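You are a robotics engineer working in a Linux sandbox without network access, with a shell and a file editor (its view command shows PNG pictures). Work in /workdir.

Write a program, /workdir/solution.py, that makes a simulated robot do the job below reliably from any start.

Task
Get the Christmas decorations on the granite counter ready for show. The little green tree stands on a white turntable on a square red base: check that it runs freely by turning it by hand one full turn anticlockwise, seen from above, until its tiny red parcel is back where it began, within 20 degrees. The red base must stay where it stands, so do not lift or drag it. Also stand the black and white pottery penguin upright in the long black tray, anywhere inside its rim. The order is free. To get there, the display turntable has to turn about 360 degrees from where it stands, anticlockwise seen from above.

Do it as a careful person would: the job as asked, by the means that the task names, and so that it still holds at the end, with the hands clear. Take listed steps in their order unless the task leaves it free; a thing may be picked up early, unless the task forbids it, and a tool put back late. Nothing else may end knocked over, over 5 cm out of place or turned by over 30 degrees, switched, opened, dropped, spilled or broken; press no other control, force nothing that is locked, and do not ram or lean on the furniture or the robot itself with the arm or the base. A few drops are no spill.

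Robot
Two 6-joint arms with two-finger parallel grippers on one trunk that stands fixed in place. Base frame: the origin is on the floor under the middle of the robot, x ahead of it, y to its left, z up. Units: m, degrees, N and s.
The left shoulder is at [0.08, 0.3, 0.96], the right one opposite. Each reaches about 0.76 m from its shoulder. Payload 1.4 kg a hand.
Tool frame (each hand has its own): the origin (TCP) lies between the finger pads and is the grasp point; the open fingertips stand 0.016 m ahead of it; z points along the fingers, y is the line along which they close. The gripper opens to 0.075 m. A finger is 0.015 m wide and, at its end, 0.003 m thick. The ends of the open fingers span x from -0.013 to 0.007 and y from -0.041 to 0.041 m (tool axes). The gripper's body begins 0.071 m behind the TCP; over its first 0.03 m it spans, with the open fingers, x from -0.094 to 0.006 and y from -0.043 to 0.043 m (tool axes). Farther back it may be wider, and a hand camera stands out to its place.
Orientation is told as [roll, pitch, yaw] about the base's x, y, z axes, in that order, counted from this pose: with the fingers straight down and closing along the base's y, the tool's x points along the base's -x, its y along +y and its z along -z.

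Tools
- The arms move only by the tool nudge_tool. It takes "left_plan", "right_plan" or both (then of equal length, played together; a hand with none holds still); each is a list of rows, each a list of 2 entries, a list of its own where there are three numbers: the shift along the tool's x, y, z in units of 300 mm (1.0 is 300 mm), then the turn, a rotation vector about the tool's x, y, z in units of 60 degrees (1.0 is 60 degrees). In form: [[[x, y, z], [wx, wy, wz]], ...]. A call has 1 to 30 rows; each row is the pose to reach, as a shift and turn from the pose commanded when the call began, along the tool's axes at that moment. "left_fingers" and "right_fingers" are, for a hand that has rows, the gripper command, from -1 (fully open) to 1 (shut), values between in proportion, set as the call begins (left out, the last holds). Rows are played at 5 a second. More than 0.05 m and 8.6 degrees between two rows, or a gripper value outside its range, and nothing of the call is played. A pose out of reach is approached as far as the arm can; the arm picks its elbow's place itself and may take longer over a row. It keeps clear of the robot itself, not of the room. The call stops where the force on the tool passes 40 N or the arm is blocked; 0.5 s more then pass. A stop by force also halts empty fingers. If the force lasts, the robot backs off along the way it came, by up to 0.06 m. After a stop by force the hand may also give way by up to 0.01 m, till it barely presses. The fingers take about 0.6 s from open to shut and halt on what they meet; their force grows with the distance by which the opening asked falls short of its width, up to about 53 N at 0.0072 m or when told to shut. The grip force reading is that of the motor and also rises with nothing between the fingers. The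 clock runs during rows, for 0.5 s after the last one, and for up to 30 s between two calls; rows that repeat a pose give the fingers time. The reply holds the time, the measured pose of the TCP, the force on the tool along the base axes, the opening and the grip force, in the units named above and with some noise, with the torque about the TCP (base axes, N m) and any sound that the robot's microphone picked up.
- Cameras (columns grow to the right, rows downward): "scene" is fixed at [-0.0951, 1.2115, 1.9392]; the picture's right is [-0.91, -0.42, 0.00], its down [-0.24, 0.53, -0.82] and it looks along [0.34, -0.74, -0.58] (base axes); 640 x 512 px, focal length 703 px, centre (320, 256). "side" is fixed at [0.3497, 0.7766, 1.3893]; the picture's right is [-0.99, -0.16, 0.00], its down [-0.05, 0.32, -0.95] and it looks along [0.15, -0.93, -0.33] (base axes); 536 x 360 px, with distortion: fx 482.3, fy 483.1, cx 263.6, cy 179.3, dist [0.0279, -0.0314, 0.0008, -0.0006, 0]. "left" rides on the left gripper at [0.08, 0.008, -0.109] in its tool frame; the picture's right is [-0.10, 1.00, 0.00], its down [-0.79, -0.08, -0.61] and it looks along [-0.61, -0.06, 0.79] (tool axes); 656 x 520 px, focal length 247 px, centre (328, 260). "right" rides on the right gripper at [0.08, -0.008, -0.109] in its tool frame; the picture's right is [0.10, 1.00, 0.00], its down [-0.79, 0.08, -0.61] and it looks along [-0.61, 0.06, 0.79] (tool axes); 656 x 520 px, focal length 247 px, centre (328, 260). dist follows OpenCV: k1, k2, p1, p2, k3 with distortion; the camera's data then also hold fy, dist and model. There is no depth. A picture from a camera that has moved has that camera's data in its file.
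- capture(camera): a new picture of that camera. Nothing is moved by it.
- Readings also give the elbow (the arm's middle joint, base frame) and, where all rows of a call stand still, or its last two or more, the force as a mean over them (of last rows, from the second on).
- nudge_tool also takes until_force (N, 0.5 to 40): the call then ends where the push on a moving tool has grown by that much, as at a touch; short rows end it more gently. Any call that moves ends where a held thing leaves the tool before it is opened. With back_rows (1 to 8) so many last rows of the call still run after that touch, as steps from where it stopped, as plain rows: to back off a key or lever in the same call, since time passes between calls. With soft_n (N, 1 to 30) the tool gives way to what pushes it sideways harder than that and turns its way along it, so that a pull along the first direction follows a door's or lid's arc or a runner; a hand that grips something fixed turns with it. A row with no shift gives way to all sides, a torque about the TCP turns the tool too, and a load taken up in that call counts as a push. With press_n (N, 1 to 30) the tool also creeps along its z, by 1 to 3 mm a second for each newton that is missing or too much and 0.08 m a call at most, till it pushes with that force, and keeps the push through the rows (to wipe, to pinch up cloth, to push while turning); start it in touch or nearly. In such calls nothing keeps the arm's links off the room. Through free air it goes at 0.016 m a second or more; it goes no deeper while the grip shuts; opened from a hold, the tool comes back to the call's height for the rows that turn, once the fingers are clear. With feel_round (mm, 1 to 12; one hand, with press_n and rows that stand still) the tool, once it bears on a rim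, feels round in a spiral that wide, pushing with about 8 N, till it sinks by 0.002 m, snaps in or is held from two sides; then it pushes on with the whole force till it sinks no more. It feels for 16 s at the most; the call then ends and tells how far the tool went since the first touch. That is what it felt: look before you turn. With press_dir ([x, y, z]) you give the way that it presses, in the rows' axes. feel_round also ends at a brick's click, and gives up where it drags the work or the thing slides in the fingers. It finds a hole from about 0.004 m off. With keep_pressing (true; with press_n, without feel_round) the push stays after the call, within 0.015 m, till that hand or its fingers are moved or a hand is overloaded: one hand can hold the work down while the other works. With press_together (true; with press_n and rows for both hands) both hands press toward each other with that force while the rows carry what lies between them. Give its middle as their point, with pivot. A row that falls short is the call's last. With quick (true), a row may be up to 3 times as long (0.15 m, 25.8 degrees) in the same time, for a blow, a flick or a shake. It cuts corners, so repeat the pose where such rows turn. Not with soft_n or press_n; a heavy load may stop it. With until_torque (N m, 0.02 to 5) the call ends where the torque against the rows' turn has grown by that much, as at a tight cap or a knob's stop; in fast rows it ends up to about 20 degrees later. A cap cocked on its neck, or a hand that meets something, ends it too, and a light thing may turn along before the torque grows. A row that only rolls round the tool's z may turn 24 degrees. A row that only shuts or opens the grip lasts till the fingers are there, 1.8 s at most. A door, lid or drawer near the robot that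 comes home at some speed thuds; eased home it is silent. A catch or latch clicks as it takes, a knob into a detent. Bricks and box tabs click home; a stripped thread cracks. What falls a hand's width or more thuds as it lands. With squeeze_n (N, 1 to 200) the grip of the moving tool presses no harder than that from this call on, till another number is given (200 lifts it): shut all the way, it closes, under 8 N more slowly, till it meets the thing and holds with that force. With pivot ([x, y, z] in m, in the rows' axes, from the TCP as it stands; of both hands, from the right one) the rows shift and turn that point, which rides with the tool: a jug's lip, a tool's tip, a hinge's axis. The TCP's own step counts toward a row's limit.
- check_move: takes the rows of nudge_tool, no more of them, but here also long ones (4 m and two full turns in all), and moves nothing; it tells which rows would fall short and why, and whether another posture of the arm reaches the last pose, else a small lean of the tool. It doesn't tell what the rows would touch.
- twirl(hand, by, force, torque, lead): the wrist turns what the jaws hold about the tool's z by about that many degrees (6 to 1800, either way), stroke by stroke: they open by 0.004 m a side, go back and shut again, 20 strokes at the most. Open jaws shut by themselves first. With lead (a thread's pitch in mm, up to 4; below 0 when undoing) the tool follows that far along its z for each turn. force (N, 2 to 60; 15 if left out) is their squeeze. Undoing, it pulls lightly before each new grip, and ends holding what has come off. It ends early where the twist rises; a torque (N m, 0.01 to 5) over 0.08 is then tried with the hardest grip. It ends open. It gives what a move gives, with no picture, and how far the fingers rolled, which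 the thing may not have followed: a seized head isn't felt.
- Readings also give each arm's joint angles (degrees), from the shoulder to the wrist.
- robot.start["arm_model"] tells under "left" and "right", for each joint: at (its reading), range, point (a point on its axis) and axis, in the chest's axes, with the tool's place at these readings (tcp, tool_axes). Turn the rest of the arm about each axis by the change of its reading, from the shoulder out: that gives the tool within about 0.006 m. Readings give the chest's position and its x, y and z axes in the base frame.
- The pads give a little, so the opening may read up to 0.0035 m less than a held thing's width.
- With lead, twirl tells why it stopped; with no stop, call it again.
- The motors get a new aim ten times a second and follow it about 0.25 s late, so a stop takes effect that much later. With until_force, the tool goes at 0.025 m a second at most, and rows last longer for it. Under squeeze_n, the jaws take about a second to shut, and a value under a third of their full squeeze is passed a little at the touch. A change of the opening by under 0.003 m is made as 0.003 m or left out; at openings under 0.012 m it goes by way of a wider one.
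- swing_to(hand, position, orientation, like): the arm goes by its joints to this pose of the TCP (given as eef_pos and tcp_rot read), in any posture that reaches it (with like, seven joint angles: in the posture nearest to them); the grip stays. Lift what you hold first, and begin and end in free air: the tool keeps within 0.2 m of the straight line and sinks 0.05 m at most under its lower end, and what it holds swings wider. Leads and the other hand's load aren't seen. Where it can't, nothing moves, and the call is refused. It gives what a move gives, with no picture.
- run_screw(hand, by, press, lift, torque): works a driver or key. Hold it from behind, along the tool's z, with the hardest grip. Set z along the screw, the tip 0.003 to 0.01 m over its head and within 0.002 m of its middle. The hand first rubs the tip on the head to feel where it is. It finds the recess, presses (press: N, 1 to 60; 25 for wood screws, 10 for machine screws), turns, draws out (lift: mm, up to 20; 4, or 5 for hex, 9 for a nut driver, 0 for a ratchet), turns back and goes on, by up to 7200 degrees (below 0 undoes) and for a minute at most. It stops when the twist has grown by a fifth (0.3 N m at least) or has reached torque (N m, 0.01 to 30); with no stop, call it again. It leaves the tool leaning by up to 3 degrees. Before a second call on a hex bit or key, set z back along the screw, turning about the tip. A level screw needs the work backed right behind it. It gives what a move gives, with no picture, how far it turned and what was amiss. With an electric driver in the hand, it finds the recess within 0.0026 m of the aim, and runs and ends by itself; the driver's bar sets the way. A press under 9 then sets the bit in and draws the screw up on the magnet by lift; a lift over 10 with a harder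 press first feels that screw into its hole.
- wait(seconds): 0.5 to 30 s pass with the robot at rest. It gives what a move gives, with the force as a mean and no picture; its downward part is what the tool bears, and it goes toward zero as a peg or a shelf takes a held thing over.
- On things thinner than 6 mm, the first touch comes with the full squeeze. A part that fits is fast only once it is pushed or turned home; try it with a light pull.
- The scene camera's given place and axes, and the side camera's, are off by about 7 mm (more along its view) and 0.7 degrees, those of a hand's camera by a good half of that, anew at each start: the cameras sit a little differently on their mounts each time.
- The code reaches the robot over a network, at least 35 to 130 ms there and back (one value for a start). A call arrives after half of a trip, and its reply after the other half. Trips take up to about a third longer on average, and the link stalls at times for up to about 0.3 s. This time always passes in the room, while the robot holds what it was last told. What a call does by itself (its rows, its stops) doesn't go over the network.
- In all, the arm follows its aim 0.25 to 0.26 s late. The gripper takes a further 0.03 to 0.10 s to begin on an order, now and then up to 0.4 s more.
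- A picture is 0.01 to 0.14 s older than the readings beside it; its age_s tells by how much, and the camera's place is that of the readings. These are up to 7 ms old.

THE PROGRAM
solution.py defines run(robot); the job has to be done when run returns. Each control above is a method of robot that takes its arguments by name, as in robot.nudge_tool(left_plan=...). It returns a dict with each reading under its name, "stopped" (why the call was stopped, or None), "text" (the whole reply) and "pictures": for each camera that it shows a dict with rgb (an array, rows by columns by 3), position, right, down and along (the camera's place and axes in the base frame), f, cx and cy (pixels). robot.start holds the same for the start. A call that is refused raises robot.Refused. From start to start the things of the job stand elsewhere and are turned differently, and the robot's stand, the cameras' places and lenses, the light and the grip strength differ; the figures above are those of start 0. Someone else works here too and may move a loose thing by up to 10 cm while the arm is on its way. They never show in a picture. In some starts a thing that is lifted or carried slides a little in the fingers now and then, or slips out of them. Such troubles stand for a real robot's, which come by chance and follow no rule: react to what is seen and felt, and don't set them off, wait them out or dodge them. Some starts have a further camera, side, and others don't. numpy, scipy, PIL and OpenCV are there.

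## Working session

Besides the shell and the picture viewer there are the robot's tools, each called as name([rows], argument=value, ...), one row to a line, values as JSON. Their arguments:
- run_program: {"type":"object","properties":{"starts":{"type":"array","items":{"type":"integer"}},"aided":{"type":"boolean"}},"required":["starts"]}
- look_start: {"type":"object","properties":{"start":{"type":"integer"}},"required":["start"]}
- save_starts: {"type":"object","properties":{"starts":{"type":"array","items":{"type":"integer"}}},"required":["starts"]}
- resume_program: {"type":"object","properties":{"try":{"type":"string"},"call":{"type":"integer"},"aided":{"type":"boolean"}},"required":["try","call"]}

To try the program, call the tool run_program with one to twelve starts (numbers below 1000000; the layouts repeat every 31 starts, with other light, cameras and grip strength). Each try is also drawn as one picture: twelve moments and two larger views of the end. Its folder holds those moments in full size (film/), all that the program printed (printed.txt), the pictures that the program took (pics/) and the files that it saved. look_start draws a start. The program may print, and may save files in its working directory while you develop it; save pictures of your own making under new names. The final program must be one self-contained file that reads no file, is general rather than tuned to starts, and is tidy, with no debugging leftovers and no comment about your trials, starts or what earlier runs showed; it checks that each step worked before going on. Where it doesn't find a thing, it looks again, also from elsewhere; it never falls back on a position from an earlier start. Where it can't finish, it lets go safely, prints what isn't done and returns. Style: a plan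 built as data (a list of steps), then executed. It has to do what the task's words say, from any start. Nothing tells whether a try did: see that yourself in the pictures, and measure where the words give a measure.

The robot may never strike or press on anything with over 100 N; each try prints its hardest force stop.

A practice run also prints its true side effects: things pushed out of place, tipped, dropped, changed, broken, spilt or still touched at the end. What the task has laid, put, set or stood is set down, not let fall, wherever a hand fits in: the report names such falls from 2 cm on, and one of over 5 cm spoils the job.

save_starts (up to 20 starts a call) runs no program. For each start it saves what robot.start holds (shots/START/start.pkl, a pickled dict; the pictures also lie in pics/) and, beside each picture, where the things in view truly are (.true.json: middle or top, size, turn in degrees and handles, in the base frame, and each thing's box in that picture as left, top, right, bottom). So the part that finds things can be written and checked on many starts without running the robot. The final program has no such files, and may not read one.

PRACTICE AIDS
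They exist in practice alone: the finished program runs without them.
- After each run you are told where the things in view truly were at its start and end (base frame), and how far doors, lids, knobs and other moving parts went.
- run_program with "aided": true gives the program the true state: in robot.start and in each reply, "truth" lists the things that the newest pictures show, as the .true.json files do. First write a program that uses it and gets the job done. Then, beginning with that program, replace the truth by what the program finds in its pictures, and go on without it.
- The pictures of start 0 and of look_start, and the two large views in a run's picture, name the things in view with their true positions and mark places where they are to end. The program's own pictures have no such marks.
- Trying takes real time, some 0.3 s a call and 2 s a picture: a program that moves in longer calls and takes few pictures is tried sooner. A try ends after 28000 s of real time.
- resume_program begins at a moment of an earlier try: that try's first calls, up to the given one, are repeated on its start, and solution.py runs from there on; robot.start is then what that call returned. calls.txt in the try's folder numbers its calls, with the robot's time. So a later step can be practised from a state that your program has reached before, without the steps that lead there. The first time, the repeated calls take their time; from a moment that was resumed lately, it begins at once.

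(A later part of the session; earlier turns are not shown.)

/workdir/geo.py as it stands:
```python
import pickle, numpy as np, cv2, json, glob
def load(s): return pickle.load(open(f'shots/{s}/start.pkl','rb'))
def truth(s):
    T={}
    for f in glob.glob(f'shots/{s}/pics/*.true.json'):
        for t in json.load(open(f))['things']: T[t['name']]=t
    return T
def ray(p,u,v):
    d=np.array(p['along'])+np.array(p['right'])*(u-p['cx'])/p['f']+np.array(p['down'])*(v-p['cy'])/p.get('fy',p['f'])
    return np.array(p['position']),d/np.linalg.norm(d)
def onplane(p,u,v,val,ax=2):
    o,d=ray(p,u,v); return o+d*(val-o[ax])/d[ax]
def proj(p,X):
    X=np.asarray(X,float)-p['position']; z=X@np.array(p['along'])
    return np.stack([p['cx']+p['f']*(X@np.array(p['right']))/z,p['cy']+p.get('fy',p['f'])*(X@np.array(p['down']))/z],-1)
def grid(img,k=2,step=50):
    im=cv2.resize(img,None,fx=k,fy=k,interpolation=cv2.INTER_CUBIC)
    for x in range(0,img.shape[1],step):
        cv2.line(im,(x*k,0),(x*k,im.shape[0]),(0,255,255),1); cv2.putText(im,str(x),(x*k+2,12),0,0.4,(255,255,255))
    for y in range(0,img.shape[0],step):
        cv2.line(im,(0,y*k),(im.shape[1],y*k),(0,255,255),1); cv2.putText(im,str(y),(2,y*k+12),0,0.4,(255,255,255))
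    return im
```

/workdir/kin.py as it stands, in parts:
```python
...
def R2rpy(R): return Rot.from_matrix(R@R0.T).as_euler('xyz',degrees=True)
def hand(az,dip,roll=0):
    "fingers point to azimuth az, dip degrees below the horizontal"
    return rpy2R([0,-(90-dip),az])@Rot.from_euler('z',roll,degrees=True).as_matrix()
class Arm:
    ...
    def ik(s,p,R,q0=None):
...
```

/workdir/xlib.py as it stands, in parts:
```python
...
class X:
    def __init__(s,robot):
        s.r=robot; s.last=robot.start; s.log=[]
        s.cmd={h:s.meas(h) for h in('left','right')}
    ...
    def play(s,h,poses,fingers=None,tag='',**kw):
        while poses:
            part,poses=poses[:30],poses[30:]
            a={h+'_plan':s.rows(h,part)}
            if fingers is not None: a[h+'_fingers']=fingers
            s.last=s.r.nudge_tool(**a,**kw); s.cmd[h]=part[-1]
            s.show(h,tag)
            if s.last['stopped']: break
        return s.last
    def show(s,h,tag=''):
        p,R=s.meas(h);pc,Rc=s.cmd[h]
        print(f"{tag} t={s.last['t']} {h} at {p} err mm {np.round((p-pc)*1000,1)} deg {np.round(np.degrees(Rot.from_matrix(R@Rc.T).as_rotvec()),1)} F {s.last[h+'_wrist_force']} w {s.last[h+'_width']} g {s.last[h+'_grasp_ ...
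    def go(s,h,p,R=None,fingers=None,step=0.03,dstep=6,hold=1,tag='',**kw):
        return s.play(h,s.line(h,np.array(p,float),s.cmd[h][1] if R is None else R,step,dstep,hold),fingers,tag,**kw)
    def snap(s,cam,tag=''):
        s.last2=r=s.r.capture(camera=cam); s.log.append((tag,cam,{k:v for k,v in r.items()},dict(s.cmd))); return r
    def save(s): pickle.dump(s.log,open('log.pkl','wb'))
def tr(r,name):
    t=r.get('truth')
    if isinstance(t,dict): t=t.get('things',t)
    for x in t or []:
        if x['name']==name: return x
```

View /tmp/a.png

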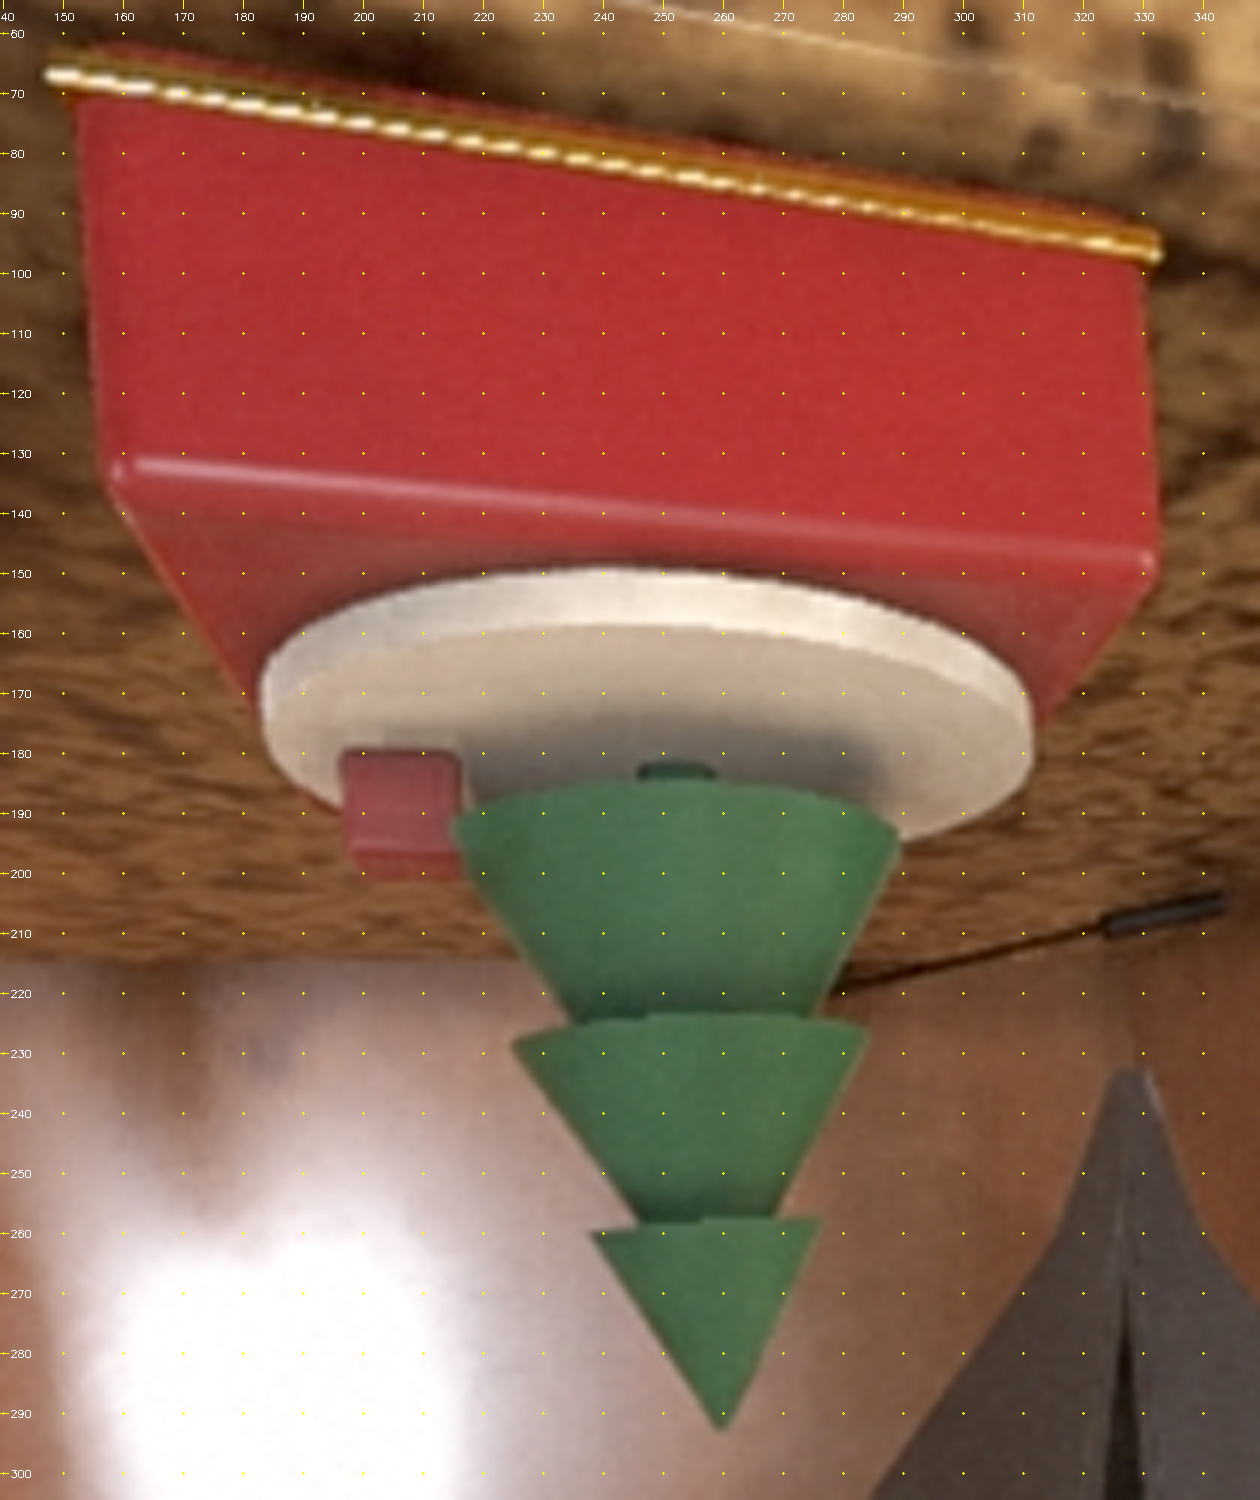

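View /tmp/b.png

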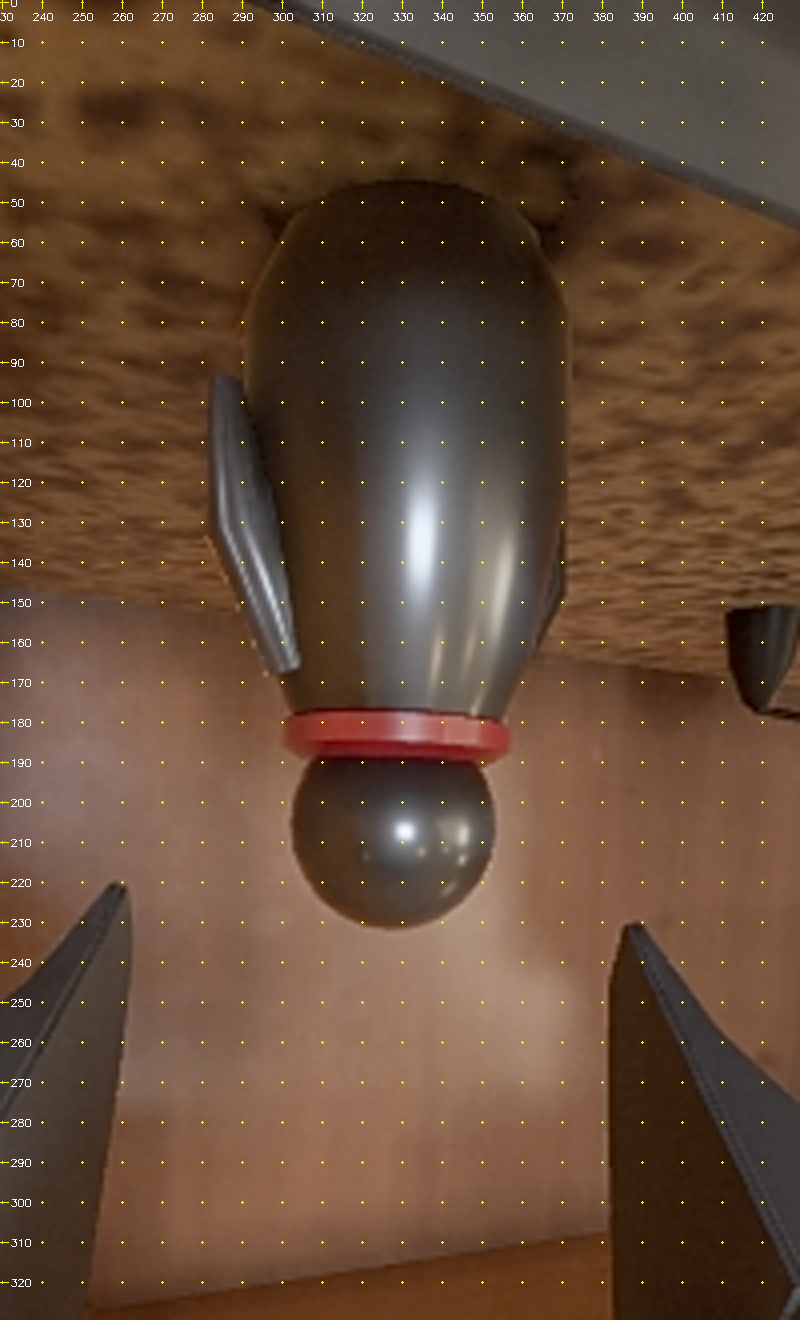

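```bash
cd /workdir; cat > m1.py <<'E'
from geo import *; from kin import *
np.set_printoptions(precision=4,suppress=True,linewidth=150)
p=json.load(open('runs/003_start0/pics/032_left.json'))
p={k:np.array(v) for k,v in p.items()}
C=np.array([.55,.168,.934])
def cam(x):
    R=Rot.from_rotvec(x[3:6]).as_matrix(); q=dict(p)
    q['position']=p['position']+x[:3]
    for k in('right','down','along'): q[k]=R@p[k]
    return q
def res(x):
    q=cam(x); r=[]
    b=0.0592
    for X,uv in[((-b,-b,.002),(151.5,66)),((-b,b,.002),(330,95)),((-b,-b,.049),(157,134)),((-b,b,.049),(332.5,150)),((0,0,x[6]),(259.7,293.5))]:
        r+=list(proj(q,C+X)-uv)
    th=np.radians(np.arange(0,360,.25))
    def circ(R,z,pts):
        c=proj(q,C+np.stack([R*np.cos(th),R*np.sin(th),z+0*th],1))
        for uv in pts: r.append(np.linalg.norm(c-uv,axis=1).min())
    circ(x[7],x[8],[(240,158.3),(200,163.5),(183.5,174),(196,189),(290,195),(311.5,181),(300,169.5),(270,160.5)])
    circ(x[7],x[9],[(245,148.8),(200,154.5),(290,156),(186,162)])
    circ(x[10],x[11],[(215,191.5),(250,184.3),(289.5,194),(230,186),(280,188.5)])
    circ(x[12],x[13],[(224.5,228.5),(260,223.2),(284.5,226.5)])
    circ(x[14],x[15],[(237.5,259.7),(265,257.3),(276.3,257.7)])
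    for a,uv in[((-.06,-.06),(170,154)),((-.06,.06),(320,166))]:
        l=proj(q,C+np.array([[-.06,a[1],.049],[.06,a[1],.049]])); d=l[1]-l[0]; r.append((d[0]*(uv[1]-l[0][1])-d[1]*(uv[0]-l[0][0]))/np.linalg.norm(d))
    return np.array(r)
s=least_squares(res,[0]*6+[.173,.05,.059,.053,.03,.07,.024,.1,.016,.14],x_scale=1e-3)
print(s.x[:3],np.degrees(s.x[3:6]),s.x[6:],s.fun.round(1))
q=cam(s.x)
for uv in[(196,180),(216,180)]: 
    X=onplane(q,*uv,.934+s.x[8])-C;print(X,np.hypot(*X[:2]),np.degrees(np.arctan2(X[1],X[0])))
print(onplane(q,197,197,X[0]+C[0],0)-C,onplane(q,216,197,X[0]+C[0],0)-C)
E
python3 m1.py
```

```text
[-0.0088  0.0055  0.0013] [ 0.5202  1.8184 -1.3696] [0.1614 0.0559 0.0578 0.051  0.0341 0.0698 0.097  0.0828 0.0185 0.1285] [ 1.9 -2.5 -2.3 -2.2  0.7  2.  -0.8  1.2 -0.4  0.   0.2  0.1  0.7  0.2  0.7  0.   0.6  0.2  0.1  0.4  0.5  0.   0.2  0.2  0.2  0.   0.1  1.9  3.4
  1.4  0.1  0.   0.1 -1.5  1.3]
[-0.0041 -0.0468  0.0578] 0.04701444233950555 -95.00787531323232
[-0.0062 -0.0308  0.0578] 0.03137093684121812 -101.40826273302265
[-0.0062 -0.0466  0.0732] [-0.0062 -0.0316  0.0729]
```

```bash
cd /workdir; python3 - <<'E'
s=open('xlib.py').read()
s=s.replace("s.r=robot; s.last=robot.start; s.log=[]","s.r=robot; s.last=robot.start; s.log=[]; s.arm={h:Arm(robot.start,h) for h in('left','right')}")
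s=s.replace("""        while poses:
            part,poses""","""        q=np.array(s.last[h+'_joint angles'])[[0,1,3,4,5,6]]
        for p,R in poses:
            q,e=s.arm[h].ik(p,R,q)
            if e>1e-3 or q[2]<16: print('UNREACHABLE',tag,p,R2rpy(R),q,e); return None
        while poses:
            part,poses""")
s=s.replace("s.log.append((tag,cam,{k:v for k,v in r.items()},dict(s.cmd)))","s.log.append((tag,cam,dict(s.last,**r),dict(s.cmd)))")
s=s.replace(" pics {list(s.last.get('pictures',{}))}","")
open('xlib.py','w').write(s)
E
cat > e2.py <<'E'
def unit(az): return np.array([np.cos(np.radians(az)),np.sin(np.radians(az)),0])
def run(robot):
    x=X(robot)
    pickle.dump(robot.start,open('start.pkl','wb'))
    D=np.array(tr(robot.start,'turning tree display')['centre']); P=np.array(tr(robot.start,'pottery penguin')['centre'])
    T=np.array(tr(robot.start,'long black tray')['centre'])
    x.go('left',[0.31,.28,1.0],hand(0,85)); x.go('left',[0.38,.25,1.15],hand(-5,52)); x.snap('left','look')
    x.go('right',[0.30,-.2,1.0],hand(10,85)); x.go('right',[0.38,-.17,1.15],hand(15,52)); x.snap('right','look')
    az=np.degrees(np.arctan2(D[1]-.3,D[0]-.06))
    for dip,b,z,da,f in[(45,.09,.17,0,-1),(50,.09,.10,0,1),(50,.075,.07,0,1),(35,.085,.07,25,1),(35,.085,.07,-25,1)]:
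        x.go('left',D-b*unit(az+da)+[0,0,z],hand(az+da,dip),fingers=f,hold=2); x.snap('left','D')
    x.go('left',[.33,.25,1.13],hand(-25,52),fingers=-1);x.snap('left','back')
    az=np.degrees(np.arctan2(P[1]+.3,P[0]-.06))
    for dip,b,z in[(40,.2,1.14),(28,.12,1.09),(20,.07,1.07)]:
        q=P-b*unit(az);q[2]=z
        x.go('right',q,hand(az,dip)); x.snap('right','P')
    x.save()
E
cat kin.py xlib.py e2.py > solution.py
```

```text
(no output)
```

run_program(starts=[1,3,5,7,8,11,13,14,16,20,26,30], aided=true)

```text
start 1: the program ran to its end; ended at 25 s after 24 calls; force stops 0; side effects: none; picture: runs/004_start1/film.png
truly, at the start (base frame, m): display turntable middle [0.55, 0.269, 1.014], turned to 0.0 degrees (shut 0.0, open 360.0); pottery penguin middle [0.648, -0.027, 0.994], turned -120.0 degrees; black tray top [0.55, -0.045, 0.938], turned -90.0 degrees; left stocking holder middle [0.245, -0.49, 0.893], turned -90.0 degrees; turning tree display middle [0.55, 0.27, 0.959], turned -90.0 degrees; long black tray middle [0.55, -0.045, 0.945], turned -90.0 degrees; tall cookie tin middle [0.6, 0.515, 1.048], turned -90.0 degrees; left christmas stocking middle [0.212, -0.488, 0.558], its own corners [[0.249, -0.392, 0.457], [0.196, -0.53, 0.342], [0.167, -0.602, 0.735], [0.212, -0.488, 0.821]], 20% lying open; near cupboard left door middle [0.493, 0.448, 0.509], turned to 0.0 degrees (shut 0.0, open 88.0)
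truly, at the end (base frame, m): display turntable middle [0.55, 0.269, 1.014], turned to 0.0 degrees (shut 0.0, open 360.0); pottery penguin middle [0.648, -0.027, 0.994], turned -120.0 degrees; black tray top [0.55, -0.045, 0.938], turned -90.0 degrees; long black tray middle [0.55, -0.045, 0.945], turned -90.0 degrees; turning tree display middle [0.55, 0.27, 0.959], turned -90.0 degrees; turning display switch middle [0.545, 0.333, 0.958], slid to 0.0 (shut 0.0, open 0.01); cookie tin lid middle [0.6, 0.515, 1.155], turned -90.0 degrees; tall cookie tin middle [0.6, 0.515, 1.048], turned -90.0 degrees; ceramic cottage middle [0.75, 0.197, 1.354], turned -90.0 degrees
truly, parts that move: display turntable turns from 0 (shut) to 360 (open) degrees: 0 at the start, 0 to 0 on the way, 0 at the end; near cupboard left door turns from 0 (shut) to 88 (open) degrees: 0 at the start, 0 to 0 on the way, 0 at the end; turning display switch slides from 0 (shut) to 10 (open) mm: 0 at the start, 0 to 0 on the way, 0 at the end
 t=1.7 left at [0.3101 0.2819 0.9968] err mm [ 0.1  1.9 -3.2] deg [ 0.   0.7 -0.1] F [-0.4, 1.4, -1.9] w 0.075 g 0.1 stop None
 t=3.7 left at [0.3776 0.2503 1.1455] err mm [-2.4  0.3 -4.5] deg [-0.1  0.9  0.1] F [-2.4, 1.6, -4.9] w 0.075 g 0.0 stop None
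 t=5.7 right at [ 0.2987 -0.1996  0.9953] err mm [-1.3  0.4 -4.7] deg [ 0.   1.  -0.2] F [0.2, 0.0, -1.7] w 0.075 g 0.1 stop None
 t=7.7 right at [ 0.3763 -0.1701  1.1488] err mm [-3.7 -0.1 -1.2] deg [ 0.3  0.7 -0.2] F [-1.6, -1.5, -3.4] w 0.075 g 0.0 stop None
 t=9.4 left at [0.4565 0.277  1.1333] err mm [-3.7  1.5  4.3] deg [-0.3 -0.3  0.3] F [0.1, -0.2, 1.8] w 0.075 g 0.1 stop None
 t=11.2 left at [0.4589 0.2761 1.0643] err mm [-1.3  0.6  5.3] deg [-0.  -0.4  0.1] F [1.1, -0.6, 2.6] w 0.0 g 35.9 stop None
 t=12.8 left at [0.4737 0.2752 1.0338] err mm [-1.4  0.6  4.8] deg [-0.  -0.2  0.1] F [0.3, 1.1, 1.8] w 0.0 g 35.4 stop None
 t=15.1 left at [0.4725 0.2388 1.0269] err mm [ 1.6 -0.1 -2.1] deg [-0.1  0.5 -0.3] F [3.3, -0.7, 1.9] w 0.0 g 36.0 stop None
 t=18.0 left at [0.4741 0.3102 1.0292] err mm [-1.2 -0.4  0.2] deg [ 0.2 -0.2  0.4] F [-3.7, -1.7, -1.4] w 0.0 g 35.7 stop None
 t=20.4 left at [0.3318 0.2514 1.127 ] err mm [ 1.8  1.4 -3. ] deg [-0.1  0.3 -0.6] F [-0.4, -0.1, -2.1] w 0.075 g 0.1 stop None
 t=22.2 right at [ 0.4631 -0.1139  1.1408] err mm [-3.5 -2.7  0.8] deg [-0.2  0.1 -0.5] F [-0.1, 1.1, 1.5] w 0.075 g 0.1 stop None
 t=23.9 right at [ 0.5389 -0.0776  1.0939] err mm [-0.3 -0.1  3.9] deg [ 0.3 -0.3 -0.2] F [3.0, 1.3, 3.4] w 0.075 g 0.0 stop None
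 t=25.3 right at [ 0.5828 -0.0558  1.0756] err mm [-1.7  0.7  5.6] deg [ 0.4 -0.4 -0.3] F [-2.0, -0.7, 0.7] w 0.075 g 0.1 stop None

start 3: the program ran to its end; ended at 26 s after 24 calls; force stops 0; side effects: none; picture: runs/004_start3/film.png
truly, at the start (base frame, m): display turntable middle [0.55, 0.301, 1.014], turned to 0.0 degrees (shut 0.0, open 360.0); pottery penguin middle [0.669, 0.001, 0.994], turned -107.0 degrees; black tray top [0.55, -0.013, 0.938], turned -90.0 degrees; turning tree display middle [0.55, 0.302, 0.959], turned -90.0 degrees; turning display switch middle [0.545, 0.365, 0.958], slid to 0.0 (shut 0.0, open 0.01); long black tray middle [0.55, -0.013, 0.945], turned -90.0 degrees; left christmas stocking middle [0.212, -0.538, 0.558], its own corners [[0.249, -0.442, 0.457], [0.196, -0.58, 0.342], [0.167, -0.652, 0.735], [0.212, -0.538, 0.821]], 20% lying open; tall cookie tin middle [0.6, 0.547, 1.048], turned -90.0 degrees; near cupboard left door middle [0.493, 0.398, 0.509], turned to 0.0 degrees (shut 0.0, open 88.0)
truly, at the end (base frame, m): display turntable middle [0.55, 0.301, 1.014], turned to 0.0 degrees (shut 0.0, open 360.0); pottery penguin middle [0.669, 0.001, 0.994], turned -107.0 degrees; black tray top [0.55, -0.013, 0.938], turned -90.0 degrees; long black tray middle [0.55, -0.013, 0.945], turned -90.0 degrees; turning tree display middle [0.55, 0.302, 0.959], turned -90.0 degrees; turning display switch middle [0.545, 0.365, 0.958], slid to 0.0 (shut 0.0, open 0.01); ceramic cottage middle [0.75, 0.147, 1.354], turned -90.0 degrees; cookie tin lid middle [0.6, 0.547, 1.155], turned -90.0 degrees; tall cookie tin middle [0.6, 0.547, 1.048], turned -90.0 degrees; candle snuffer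 middle [0.85, 0.332, 0.956], turned -90.0 degrees
truly, parts that move: display turntable turns from 0 (shut) to 360 (open) degrees: 0 at the start, 0 to 0 on the way, 0 at the end; turning display switch slides from 0 (shut) to 10 (open) mm: 0 at the start, 0 to 0 on the way, 0 at the end; near cupboard left door turns from 0 (shut) to 88 (open) degrees: 0 at the start, 0 to 0 on the way, 0 at the end
 t=1.7 left at [0.3106 0.2786 0.9965] err mm [ 0.6 -1.4 -3.5] deg [-0.1  0.7 -0. ] F [-0.8, 1.0, -3.2] w 0.0749 g 0.0 stop None
 t=3.7 left at [0.378  0.2496 1.1442] err mm [-2.  -0.4 -5.8] deg [-0.2  0.9  0.1] F [-0.6, 0.9, -2.2] w 0.0749 g 0.1 stop None
 t=5.8 right at [ 0.2994 -0.203   0.996 ] err mm [-0.6 -3.  -4. ] deg [0.2 0.2 0.2] F [-1.9, -1.6, -2.2] w 0.0749 g 0.0 stop None
 t=7.9 right at [ 0.3789 -0.168   1.1491] err mm [-1.1  2.  -0.9] deg [ 0.4  0.2 -0.2] F [-2.8, -1.4, -3.9] w 0.0749 g 0.0 stop None
 t=9.8 left at [0.4586 0.3011 1.1322] err mm [-1.4 -0.5  3.2] deg [ 0.3 -0.2  0. ] F [0.4, -0.1, 1.4] w 0.0749 g 0.1 stop None
 t=11.6 left at [0.4597 0.3004 1.0638] err mm [-0.3 -1.2  4.8] deg [ 0.  -0.1 -0.2] F [1.1, -0.5, 2.7] w 0.0 g 42.0 stop None
 t=13.1 left at [0.4743 0.3011 1.0343] err mm [-0.7 -0.6  5.3] deg [-0.1 -0.4 -0.2] F [-0.2, -0.4, 2.2] w 0.0 g 41.2 stop None
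 t=15.2 left at [0.4746 0.2663 1.0279] err mm [ 1.5  0.5 -1.1] deg [ 0.   0.5 -0.2] F [1.0, 0.7, 0.4] w 0.0 g 41.8 stop None
 t=18.2 left at [0.4715 0.3378 1.0299] err mm [-1.3  0.2  0.9] deg [ 0.2 -0.4  0.2] F [-2.7, -1.6, -2.2] w 0.0 g 41.1 stop None
 t=20.5 left at [0.3304 0.2494 1.1247] err mm [ 0.4 -0.6 -5.3] deg [ 0.   0.2 -0.1] F [-0.2, 1.2, -3.7] w 0.0749 g 0.0 stop None
 t=22.5 right at [ 0.4907 -0.0895  1.1419] err mm [ 1.  -1.9  1.9] deg [ 0.1  0.1 -0.8] F [-7.8, -4.5, -6.9] w 0.0749 g 0.0 stop None
 t=24.3 right at [ 0.5629 -0.0533  1.0992] err mm [ 1.5 -1.1  9.2] deg [ 0.2 -0.2 -0.2] F [-1.4, -0.4, 1.0] w 0.0749 g 0.0 stop None
 t=25.6 right at [ 0.6059 -0.0315  1.0781] err mm [-0.3 -1.5  8.1] deg [ 0.1 -0.  -0. ] F [-0.9, 0.4, 1.0] w 0.0749 g 0.0 stop None

start 5: the program ran to its end; ended at 25 s after 24 calls; force stops 0; side effects: none; picture: runs/004_start5/film.png
truly, at the start (base frame, m): display turntable middle [0.55, 0.257, 1.014], turned to 0.0 degrees (shut 0.0, open 360.0); pottery penguin middle [0.683, -0.006, 0.994], turned -171.0 degrees; black tray top [0.55, -0.057, 0.938], turned -90.0 degrees; left stocking holder middle [0.245, -0.49, 0.893], turned -90.0 degrees; turning display switch middle [0.545, 0.321, 0.958], slid to 0.0 (shut 0.0, open 0.01); turning tree display middle [0.55, 0.258, 0.959], turned -90.0 degrees; stocking loop middle [0.21, -0.491, 0.844], turned -91.0 degrees; long black tray middle [0.55, -0.057, 0.945], turned -90.0 degrees; tall cookie tin middle [0.6, 0.503, 1.048], turned -90.0 degrees; left christmas stocking middle [0.212, -0.488, 0.558], its own corners [[0.249, -0.392, 0.457], [0.196, -0.53, 0.342], [0.167, -0.602, 0.735], [0.212, -0.488, 0.821]], 20% lying open; near cupboard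 left door middle [0.493, 0.448, 0.509], turned to 0.0 degrees (shut 0.0, open 88.0)
truly, at the end (base frame, m): display turntable middle [0.55, 0.257, 1.014], turned to 0.0 degrees (shut 0.0, open 360.0); pottery penguin middle [0.683, -0.006, 0.994], turned -171.0 degrees; black tray top [0.55, -0.057, 0.938], turned -90.0 degrees; long black tray middle [0.55, -0.057, 0.945], turned -90.0 degrees; turning tree display middle [0.55, 0.258, 0.959], turned -90.0 degrees; turning display switch middle [0.545, 0.321, 0.958], slid to 0.0 (shut 0.0, open 0.01); cookie tin lid middle [0.6, 0.503, 1.155], turned -90.0 degrees; tall cookie tin middle [0.6, 0.503, 1.048], turned -90.0 degrees; ceramic cottage middle [0.75, 0.197, 1.354], turned -90.0 degrees
truly, parts that move: display turntable turns from 0 (shut) to 360 (open) degrees: 0 at the start, 0 to 0 on the way, 0 at the end; turning display switch slides from 0 (shut) to 10 (open) mm: 0 at the start, 0 to 0 on the way, 0 at the end; near cupboard left door turns from 0 (shut) to 88 (open) degrees: 0 at the start, 0 to 0 on the way, 0 at the end
 t=1.7 left at [0.3085 0.2801 0.9967] err mm [-1.5  0.1 -3.3] deg [0.  0.7 0. ] F [0.0, 0.5, -2.1] w 0.075 g 0.1 stop None
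 t=3.7 left at [0.3793 0.2507 1.147 ] err mm [-0.7  0.7 -3. ] deg [-0.   0.5  0.2] F [4.7, 0.9, 4.3] w 0.075 g 0.0 stop None
 t=5.5 right at [ 0.2993 -0.2014  0.9962] err mm [-0.7 -1.4 -3.8] deg [-0.   0.8 -0.1] F [0.1, -0.7, -1.8] w 0.075 g 0.0 stop None
 t=7.5 right at [ 0.3762 -0.1701  1.1486] err mm [-3.8 -0.1 -1.4] deg [ 0.3  0.6 -0.3] F [-2.7, -0.8, -2.7] w 0.075 g 0.0 stop None
 t=9.2 left at [0.4592 0.264  1.1313] err mm [-1.1 -1.7  2.3] deg [-0.  -0.1 -0. ] F [0.4, -1.7, 2.4] w 0.075 g 0.0 stop None
 t=10.9 left at [0.4595 0.2642 1.0589] err mm [-0.8 -1.5 -0.1] deg [0.1 0.1 0.1] F [1.8, -0.5, 1.0] w 0.0 g 42.9 stop None
 t=12.5 left at [0.4737 0.2635 1.0339] err mm [-1.6 -0.9  4.9] deg [ 0.  -0.6  0.2] F [-0.2, -0.8, 2.0] w 0.0 g 42.7 stop None
 t=14.6 left at [0.4707 0.2294 1.0278] err mm [ 0.5  0.6 -1.2] deg [ 0.2  0.4 -0.2] F [1.4, 0.0, 0.9] w 0.0 g 42.7 stop None
 t=17.5 left at [0.4753 0.2992 1.0294] err mm [-1.  -1.2  0.4] deg [-0.  -0.3  0.1] F [-3.6, -2.0, -1.9] w 0.0 g 43.1 stop None
 t=19.8 left at [0.3303 0.2502 1.1264] err mm [ 0.3  0.2 -3.6] deg [-0.   0.1 -0.2] F [-0.5, -0.1, -3.5] w 0.075 g 0.1 stop None
 t=21.7 right at [ 0.4987 -0.0947  1.1404] err mm [-3.4 -3.3  0.4] deg [-0.3  0.5 -0.9] F [-5.3, -3.0, -4.8] w 0.075 g 0.1 stop None
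 t=23.4 right at [ 0.5722 -0.059   1.0964] err mm [-2.3 -1.8  6.4] deg [ 0.2 -0.5 -0.3] F [0.0, -0.7, 1.7] w 0.075 g 0.0 stop None
 t=24.7 right at [ 0.6164 -0.0368  1.0735] err mm [-3.3 -0.9  3.5] deg [-0.   0.1 -0.1] F [4.0, 1.2, 2.0] w 0.075 g 0.1 stop None

start 7: the program ran to its end; ended at 26 s after 24 calls; force stops 0; side effects: none; picture: runs/004_start7/film.png
truly, at the start (base frame, m): display turntable middle [0.6, 0.079, 1.014], turned to 0.0 degrees (shut 0.0, open 360.0); pottery penguin middle [0.727, -0.164, 0.994], turned -98.0 degrees; black tray top [0.6, -0.235, 0.938], turned -90.0 degrees; long black tray middle [0.6, -0.235, 0.945], turned -90.0 degrees; tall cookie tin middle [0.65, 0.325, 1.048], turned -90.0 degrees; turning tree display middle [0.6, 0.08, 0.959], turned -90.0 degrees; left stocking holder middle [0.295, -0.64, 0.893], turned -90.0 degrees; stocking loop middle [0.26, -0.641, 0.844], turned -91.0 degrees; cookie tin lid middle [0.65, 0.325, 1.155], turned -90.0 degrees; large pine cone middle [0.445, -0.685, 1.011], turned -90.0 degrees; near cupboard left door middle [0.543, 0.298, 0.509], turned to 0.0 degrees (shut 0.0, open 88.0); near cupboard right door middle [0.543, -0.22, 0.509], turned to 0.0 degrees (shut 0.0, open 88.0)
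truly, at the end (base frame, m): display turntable middle [0.6, 0.079, 1.014], turned to 0.0 degrees (shut 0.0, open 360.0); pottery penguin middle [0.727, -0.164, 0.994], turned -98.0 degrees; black tray top [0.6, -0.235, 0.938], turned -90.0 degrees; long black tray middle [0.6, -0.235, 0.945], turned -90.0 degrees; turning tree display middle [0.6, 0.08, 0.959], turned -90.0 degrees; turning display switch middle [0.595, 0.143, 0.958], slid to 0.0 (shut 0.0, open 0.01); cookie tin lid middle [0.65, 0.325, 1.155], turned -90.0 degrees; tall cookie tin middle [0.65, 0.325, 1.048], turned -90.0 degrees; ceramic cottage middle [0.8, 0.047, 1.354], turned -90.0 degrees
truly, parts that move: display turntable turns from 0 (shut) to 360 (open) degrees: 0 at the start, 0 to 0 on the way, 0 at the end; near cupboard left door turns from 0 (shut) to 88 (open) degrees: 0 at the start, 0 to 0 on the way, 0 at the end; near cupboard right door turns from 0 (shut) to 88 (open) degrees: 0 at the start, 0 to 0 on the way, 0 at the end; turning display switch slides from 0 (shut) to 10 (open) mm: 0 at the start, 0 to 0 on the way, 0 at the end
 t=1.9 left at [0.3115 0.2805 0.9966] err mm [ 1.5  0.5 -3.4] deg [ 0.   0.5 -0.1] F [0.9, 0.5, -0.3] w 0.0749 g 0.0 stop None
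 t=3.8 left at [0.3796 0.2506 1.1472] err mm [-0.4  0.6 -2.8] deg [-0.2  0.8  0.2] F [-4.8, 2.0, -6.8] w 0.0749 g 0.0 stop None
 t=6.1 right at [ 0.2986 -0.1985  0.9963] err mm [-1.4  1.5 -3.7] deg [0.1 0.6 0.2] F [1.1, -0.8, -1.6] w 0.0749 g 0.1 stop None
 t=8.1 right at [ 0.379  -0.1705  1.1496] err mm [-1.  -0.5 -0.4] deg [ 0.4  0.6 -0.4] F [-2.4, -1.8, -4.0] w 0.0749 g 0.1 stop None
 t=10.6 left at [0.5164 0.1146 1.1319] err mm [-0.3  0.6  2.9] deg [-0.2 -0.2  0.6] F [-5.9, 2.5, -5.1] w 0.0749 g 0.1 stop None
 t=12.2 left at [0.5176 0.1133 1.0571] err mm [ 0.9 -0.7 -1.9] deg [0.1 0.5 0.2] F [4.3, -1.6, 3.2] w 0.0 g 41.7 stop None
 t=13.7 left at [0.5298 0.1079 1.039 ] err mm [-0.7 -0.4 10. ] deg [-0.4 -0.7  0.2] F [-0.5, 0.8, 1.3] w 0.0 g 41.8 stop None
 t=15.7 left at [0.5157 0.0756 1.0237] err mm [ 0.6 -0.2 -5.3] deg [ 0.3  0.9 -0.5] F [3.6, -2.2, 1.4] w 0.0 g 41.4 stop None
 t=18.6 left at [0.5412 0.1417 1.0303] err mm [-1.  -0.6  1.3] deg [ 0.1 -0.1  0.2] F [-4.7, 1.4, -1.3] w 0.0 g 41.3 stop None
 t=21.2 left at [0.3315 0.2472 1.1269] err mm [ 1.5 -2.8 -3.1] deg [-0.3  0.3 -0.6] F [-0.7, -0.8, -1.4] w 0.0749 g 0.0 stop None
 t=23.3 right at [ 0.5259 -0.203   1.141 ] err mm [-5.1  1.   1. ] deg [ 0.   0.2 -0.1] F [-4.1, 0.3, -2.9] w 0.0749 g 0.1 stop None
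 t=25.0 right at [ 0.6084 -0.1864  1.0959] err mm [-1.   1.6  5.9] deg [ 0.2 -0.3 -0. ] F [1.6, 0.0, 1.5] w 0.0749 g 0.1 stop None
 t=26.2 right at [ 0.6567 -0.1767  1.0761] err mm [-1.7  1.3  6.1] deg [ 0.1 -0.3 -0.1] F [-1.2, 0.9, 0.7] w 0.0749 g 0.2 stop None

start 8: the program ran to its end; ended at 24 s after 24 calls; force stops 0; side effects: none; picture: runs/004_start8/film.png
truly, at the start (base frame, m): display turntable middle [0.55, 0.24, 1.014], turned to 0.0 degrees (shut 0.0, open 360.0); pottery penguin middle [0.686, -0.092, 0.994], turned 51.0 degrees; black tray top [0.545, -0.044, 0.938], turned -92.0 degrees; turning display switch middle [0.545, 0.304, 0.958], slid to 0.0 (shut 0.0, open 0.01); turning tree display middle [0.55, 0.241, 0.959], turned -90.0 degrees; left stocking holder middle [0.245, -0.59, 0.893], turned -90.0 degrees; stocking loop middle [0.21, -0.591, 0.844], turned -91.0 degrees; long black tray middle [0.545, -0.044, 0.945], turned -92.0 degrees; tall cookie tin middle [0.6, 0.486, 1.048], turned -90.0 degrees; near cupboard left door middle [0.493, 0.348, 0.509], turned to 0.0 degrees (shut 0.0, open 88.0); left christmas stocking middle [0.212, -0.588, 0.558], its own corners [[0.249, -0.492, 0.457], [0.196, -0.63, 0.342], [0.167, -0.702, 0.735], [0.212, -0.588, 0.821]], 20% lying open; near cupboard right door middle [0.493, -0.17, 0.509], turned to 0.0 degrees (shut 0.0, open 88.0); cookie tin lid middle [0.6, 0.486, 1.155], turned -90.0 degrees
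truly, at the end (base frame, m): display turntable middle [0.55, 0.24, 1.014], turned to 0.0 degrees (shut 0.0, open 360.0); pottery penguin middle [0.686, -0.092, 0.994], turned 51.0 degrees; black tray top [0.545, -0.044, 0.938], turned -92.0 degrees; long black tray middle [0.545, -0.044, 0.945], turned -92.0 degrees; turning tree display middle [0.55, 0.241, 0.959], turned -90.0 degrees; turning display switch middle [0.545, 0.304, 0.958], slid to 0.0 (shut 0.0, open 0.01); cookie tin lid middle [0.6, 0.486, 1.155], turned -90.0 degrees; tall cookie tin middle [0.6, 0.486, 1.048], turned -90.0 degrees; ceramic cottage middle [0.75, 0.097, 1.354], turned -90.0 degrees
truly, parts that move: display turntable turns from 0 (shut) to 360 (open) degrees: 0 at the start, 0 to 0 on the way, 0 at the end; turning display switch slides from 0 (shut) to 10 (open) mm: 0 at the start, 0 to 0 on the way, 0 at the end; near cupboard left door turns from 0 (shut) to 88 (open) degrees: 0 at the start, 0 to 0 on the way, 0 at the end; near cupboard right door turns from 0 (shut) to 88 (open) degrees: 0 at the start, 0 to 0 on the way, 0 at the end
 t=1.6 left at [0.3097 0.2821 0.994 ] err mm [-0.3  2.1 -6. ] deg [ 0.1  1.  -0.2] F [-1.0, 1.4, -2.3] w 0.0749 g 0.1 stop None
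 t=3.6 left at [0.3793 0.2494 1.1471] err mm [-0.7 -0.6 -2.9] deg [-0.   0.8  0.2] F [-2.2, 1.4, -2.9] w 0.0749 g 0.1 stop None
 t=5.8 right at [ 0.2979 -0.2015  0.9966] err mm [-2.1 -1.5 -3.4] deg [0.1 0.5 0.1] F [-1.6, -2.1, -2.7] w 0.0749 g 0.1 stop None
 t=7.7 right at [ 0.3771 -0.172   1.1514] err mm [-2.9 -2.   1.4] deg [ 0.4  0.5 -0.2] F [-4.6, -2.6, -7.5] w 0.0749 g 0.0 stop None
 t=9.4 left at [0.4582 0.2515 1.1314] err mm [-2.4 -0.3  2.4] deg [ 0.2 -0.   0.2] F [-2.1, -0.4, -0.4] w 0.0749 g 0.1 stop None
 t=11.0 left at [0.4597 0.251  1.0602] err mm [-0.9 -0.8  1.2] deg [ 0.1 -0.1  0.1] F [2.1, -1.2, 2.9] w 0.0 g 36.4 stop None
 t=12.4 left at [0.4741 0.2498 1.0349] err mm [-1.4 -0.2  5.9] deg [ 0.  -0.6  0.1] F [0.0, -0.1, 2.2] w 0.0 g 36.9 stop None
 t=14.5 left at [0.4704 0.2153 1.0257] err mm [ 1.2  0.8 -3.3] deg [ 0.1  0.8 -0.4] F [2.7, -1.3, 2.3] w 0.0 g 36.8 stop None
 t=17.3 left at [0.4762 0.2853 1.0284] err mm [-1.6 -0.6 -0.6] deg [ 0.1 -0.4  0.4] F [-4.1, -1.9, -2.6] w 0.0 g 36.5 stop None
 t=19.5 left at [0.3328 0.2497 1.1281] err mm [ 2.8 -0.3 -1.9] deg [ 0.1  0.2 -0.1] F [0.3, 2.3, -4.4] w 0.0749 g 0.1 stop None
 t=21.2 right at [ 0.4922 -0.1547  1.1409] err mm [-4.   0.4  0.9] deg [-0.1  0.4 -0.4] F [-3.6, -0.7, -4.0] w 0.0749 g 0.1 stop None
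 t=22.8 right at [ 0.5699 -0.1296  1.0977] err mm [-2.2  0.2  7.7] deg [ 0.2 -0.6 -0.2] F [0.1, 0.8, 2.1] w 0.0749 g 0.0 stop None
 t=24.0 right at [ 0.6169 -0.1135  1.0774] err mm [-2.7  0.6  7.4] deg [ 0.2 -0.5 -0.1] F [-2.8, -1.1, 0.6] w 0.0749 g 0.1 stop None

start 11: the program ran to its end; ended at 25 s after 24 calls; force stops 0; side effects: none; picture: runs/004_start11/film.png
truly, at the start (base frame, m): display turntable middle [0.55, 0.069, 1.014], turned to 0.0 degrees (shut 0.0, open 360.0); pottery penguin middle [0.673, -0.154, 0.994], turned -163.0 degrees; black tray top [0.55, -0.245, 0.938], turned -90.0 degrees; long black tray middle [0.55, -0.245, 0.945], turned -90.0 degrees; turning display switch middle [0.545, 0.133, 0.958], slid to 0.0 (shut 0.0, open 0.01); tall cookie tin middle [0.6, 0.315, 1.048], turned -90.0 degrees; turning tree display middle [0.55, 0.07, 0.959], turned -90.0 degrees; left stocking holder middle [0.245, -0.69, 0.893], turned -90.0 degrees; cookie tin lid middle [0.6, 0.315, 1.155], turned -90.0 degrees; stocking loop middle [0.21, -0.691, 0.844], turned -91.0 degrees; near cupboard right door middle [0.493, -0.27, 0.509], turned to 0.0 degrees (shut 0.0, open 88.0); near cupboard left door middle [0.493, 0.248, 0.509], turned to 0.0 degrees (shut 0.0, open 88.0)
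truly, at the end (base frame, m): display turntable middle [0.55, 0.069, 1.014], turned to 0.0 degrees (shut 0.0, open 360.0); pottery penguin middle [0.673, -0.154, 0.994], turned -163.0 degrees; black tray top [0.55, -0.245, 0.938], turned -90.0 degrees; long black tray middle [0.55, -0.245, 0.945], turned -90.0 degrees; turning tree display middle [0.55, 0.07, 0.959], turned -90.0 degrees; cookie tin lid middle [0.6, 0.315, 1.155], turned -90.0 degrees; tall cookie tin middle [0.6, 0.315, 1.048], turned -90.0 degrees; turning display switch middle [0.545, 0.133, 0.958], slid to 0.0 (shut 0.0, open 0.01); ceramic cottage middle [0.75, -0.003, 1.354], turned -90.0 degrees; candle snuffer middle [0.85, 0.182, 0.956], turned -90.0 degrees
truly, parts that move: display turntable turns from 0 (shut) to 360 (open) degrees: 0 at the start, 0 to 0 on the way, 0 at the end; turning display switch slides from 0 (shut) to 10 (open) mm: 0 at the start, 0 to 0 on the way, 0 at the end; near cupboard right door turns from 0 (shut) to 88 (open) degrees: 0 at the start, 0 to 0 on the way, 0 at the end; near cupboard left door turns from 0 (shut) to 88 (open) degrees: 0 at the start, 0 to 0 on the way, 0 at the end
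 t=1.6 left at [0.3108 0.2798 0.9969] err mm [ 0.8 -0.2 -3.1] deg [-0.1  0.3  0.1] F [1.1, 1.6, -1.0] w 0.0751 g 0.1 stop None
 t=3.6 left at [0.3786 0.2494 1.1439] err mm [-1.4 -0.6 -6.1] deg [0.  1.2 0.2] F [0.7, 0.8, -1.6] w 0.0751 g 0.0 stop None
 t=5.7 right at [ 0.3009 -0.2009  0.9991] err mm [ 0.9 -0.9 -0.9] deg [ 0.3  0.1 -0.1] F [-0.4, -1.2, -0.3] w 0.0751 g 0.1 stop None
 t=7.7 right at [ 0.3777 -0.1704  1.146 ] err mm [-2.3 -0.4 -4. ] deg [ 0.1  0.5 -0.3] F [1.0, -0.5, 0.7] w 0.0751 g 0.1 stop None
 t=9.9 left at [0.4676 0.1103 1.1302] err mm [-0.9  2.1  1.2] deg [0.1 0.1 0.5] F [-3.2, 1.8, -3.6] w 0.0751 g 0.1 stop None
 t=11.6 left at [0.47   0.108  1.0575] err mm [ 1.5 -0.2 -1.5] deg [0.1 0.2 0.3] F [3.2, -0.8, 2.8] w 0.0 g 44.6 stop None
 t=13.0 left at [0.483  0.1023 1.035 ] err mm [0.9 0.4 6. ] deg [-0.3 -0.7  0.3] F [0.4, 0.5, 1.3] w 0.0 g 44.8 stop None
 t=15.1 left at [0.4665 0.0708 1.0248] err mm [ 1.5  0.6 -4.2] deg [ 0.8  0.7 -0.3] F [4.6, -1.9, 2.7] w 0.0 g 44.4 stop None
 t=17.9 left at [0.495  0.1347 1.03  ] err mm [-0.5 -0.6  1. ] deg [-0.2 -0.3  0.3] F [-3.3, -0.9, -1.3] w 0.0 g 44.8 stop None
 t=20.5 left at [0.3322 0.2496 1.1268] err mm [ 2.2 -0.4 -3.2] deg [ 0.   0.1 -0.4] F [2.7, 0.4, 1.7] w 0.0751 g 0.1 stop None
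 t=22.3 right at [ 0.476  -0.1999  1.1436] err mm [-2.4  0.4  3.6] deg [ 0.1 -0.5 -0.2] F [0.1, 1.7, 2.0] w 0.0751 g 0.0 stop None
 t=24.0 right at [ 0.5538 -0.1819  1.0967] err mm [-2.5 -0.1  6.7] deg [ 0.  -0.5 -0.1] F [0.5, 0.5, 1.9] w 0.0751 g 0.1 stop None
 t=25.2 right at [ 0.6035 -0.1702  1.0764] err mm [-1.4  0.   6.4] deg [ 0.1 -0.7 -0.1] F [0.0, 0.4, 1.2] w 0.0751 g 0.1 stop None

start 13: the program ran to its end; ended at 26 s after 23 calls; force stops 0; side effects: none; picture: runs/004_start13/film.png
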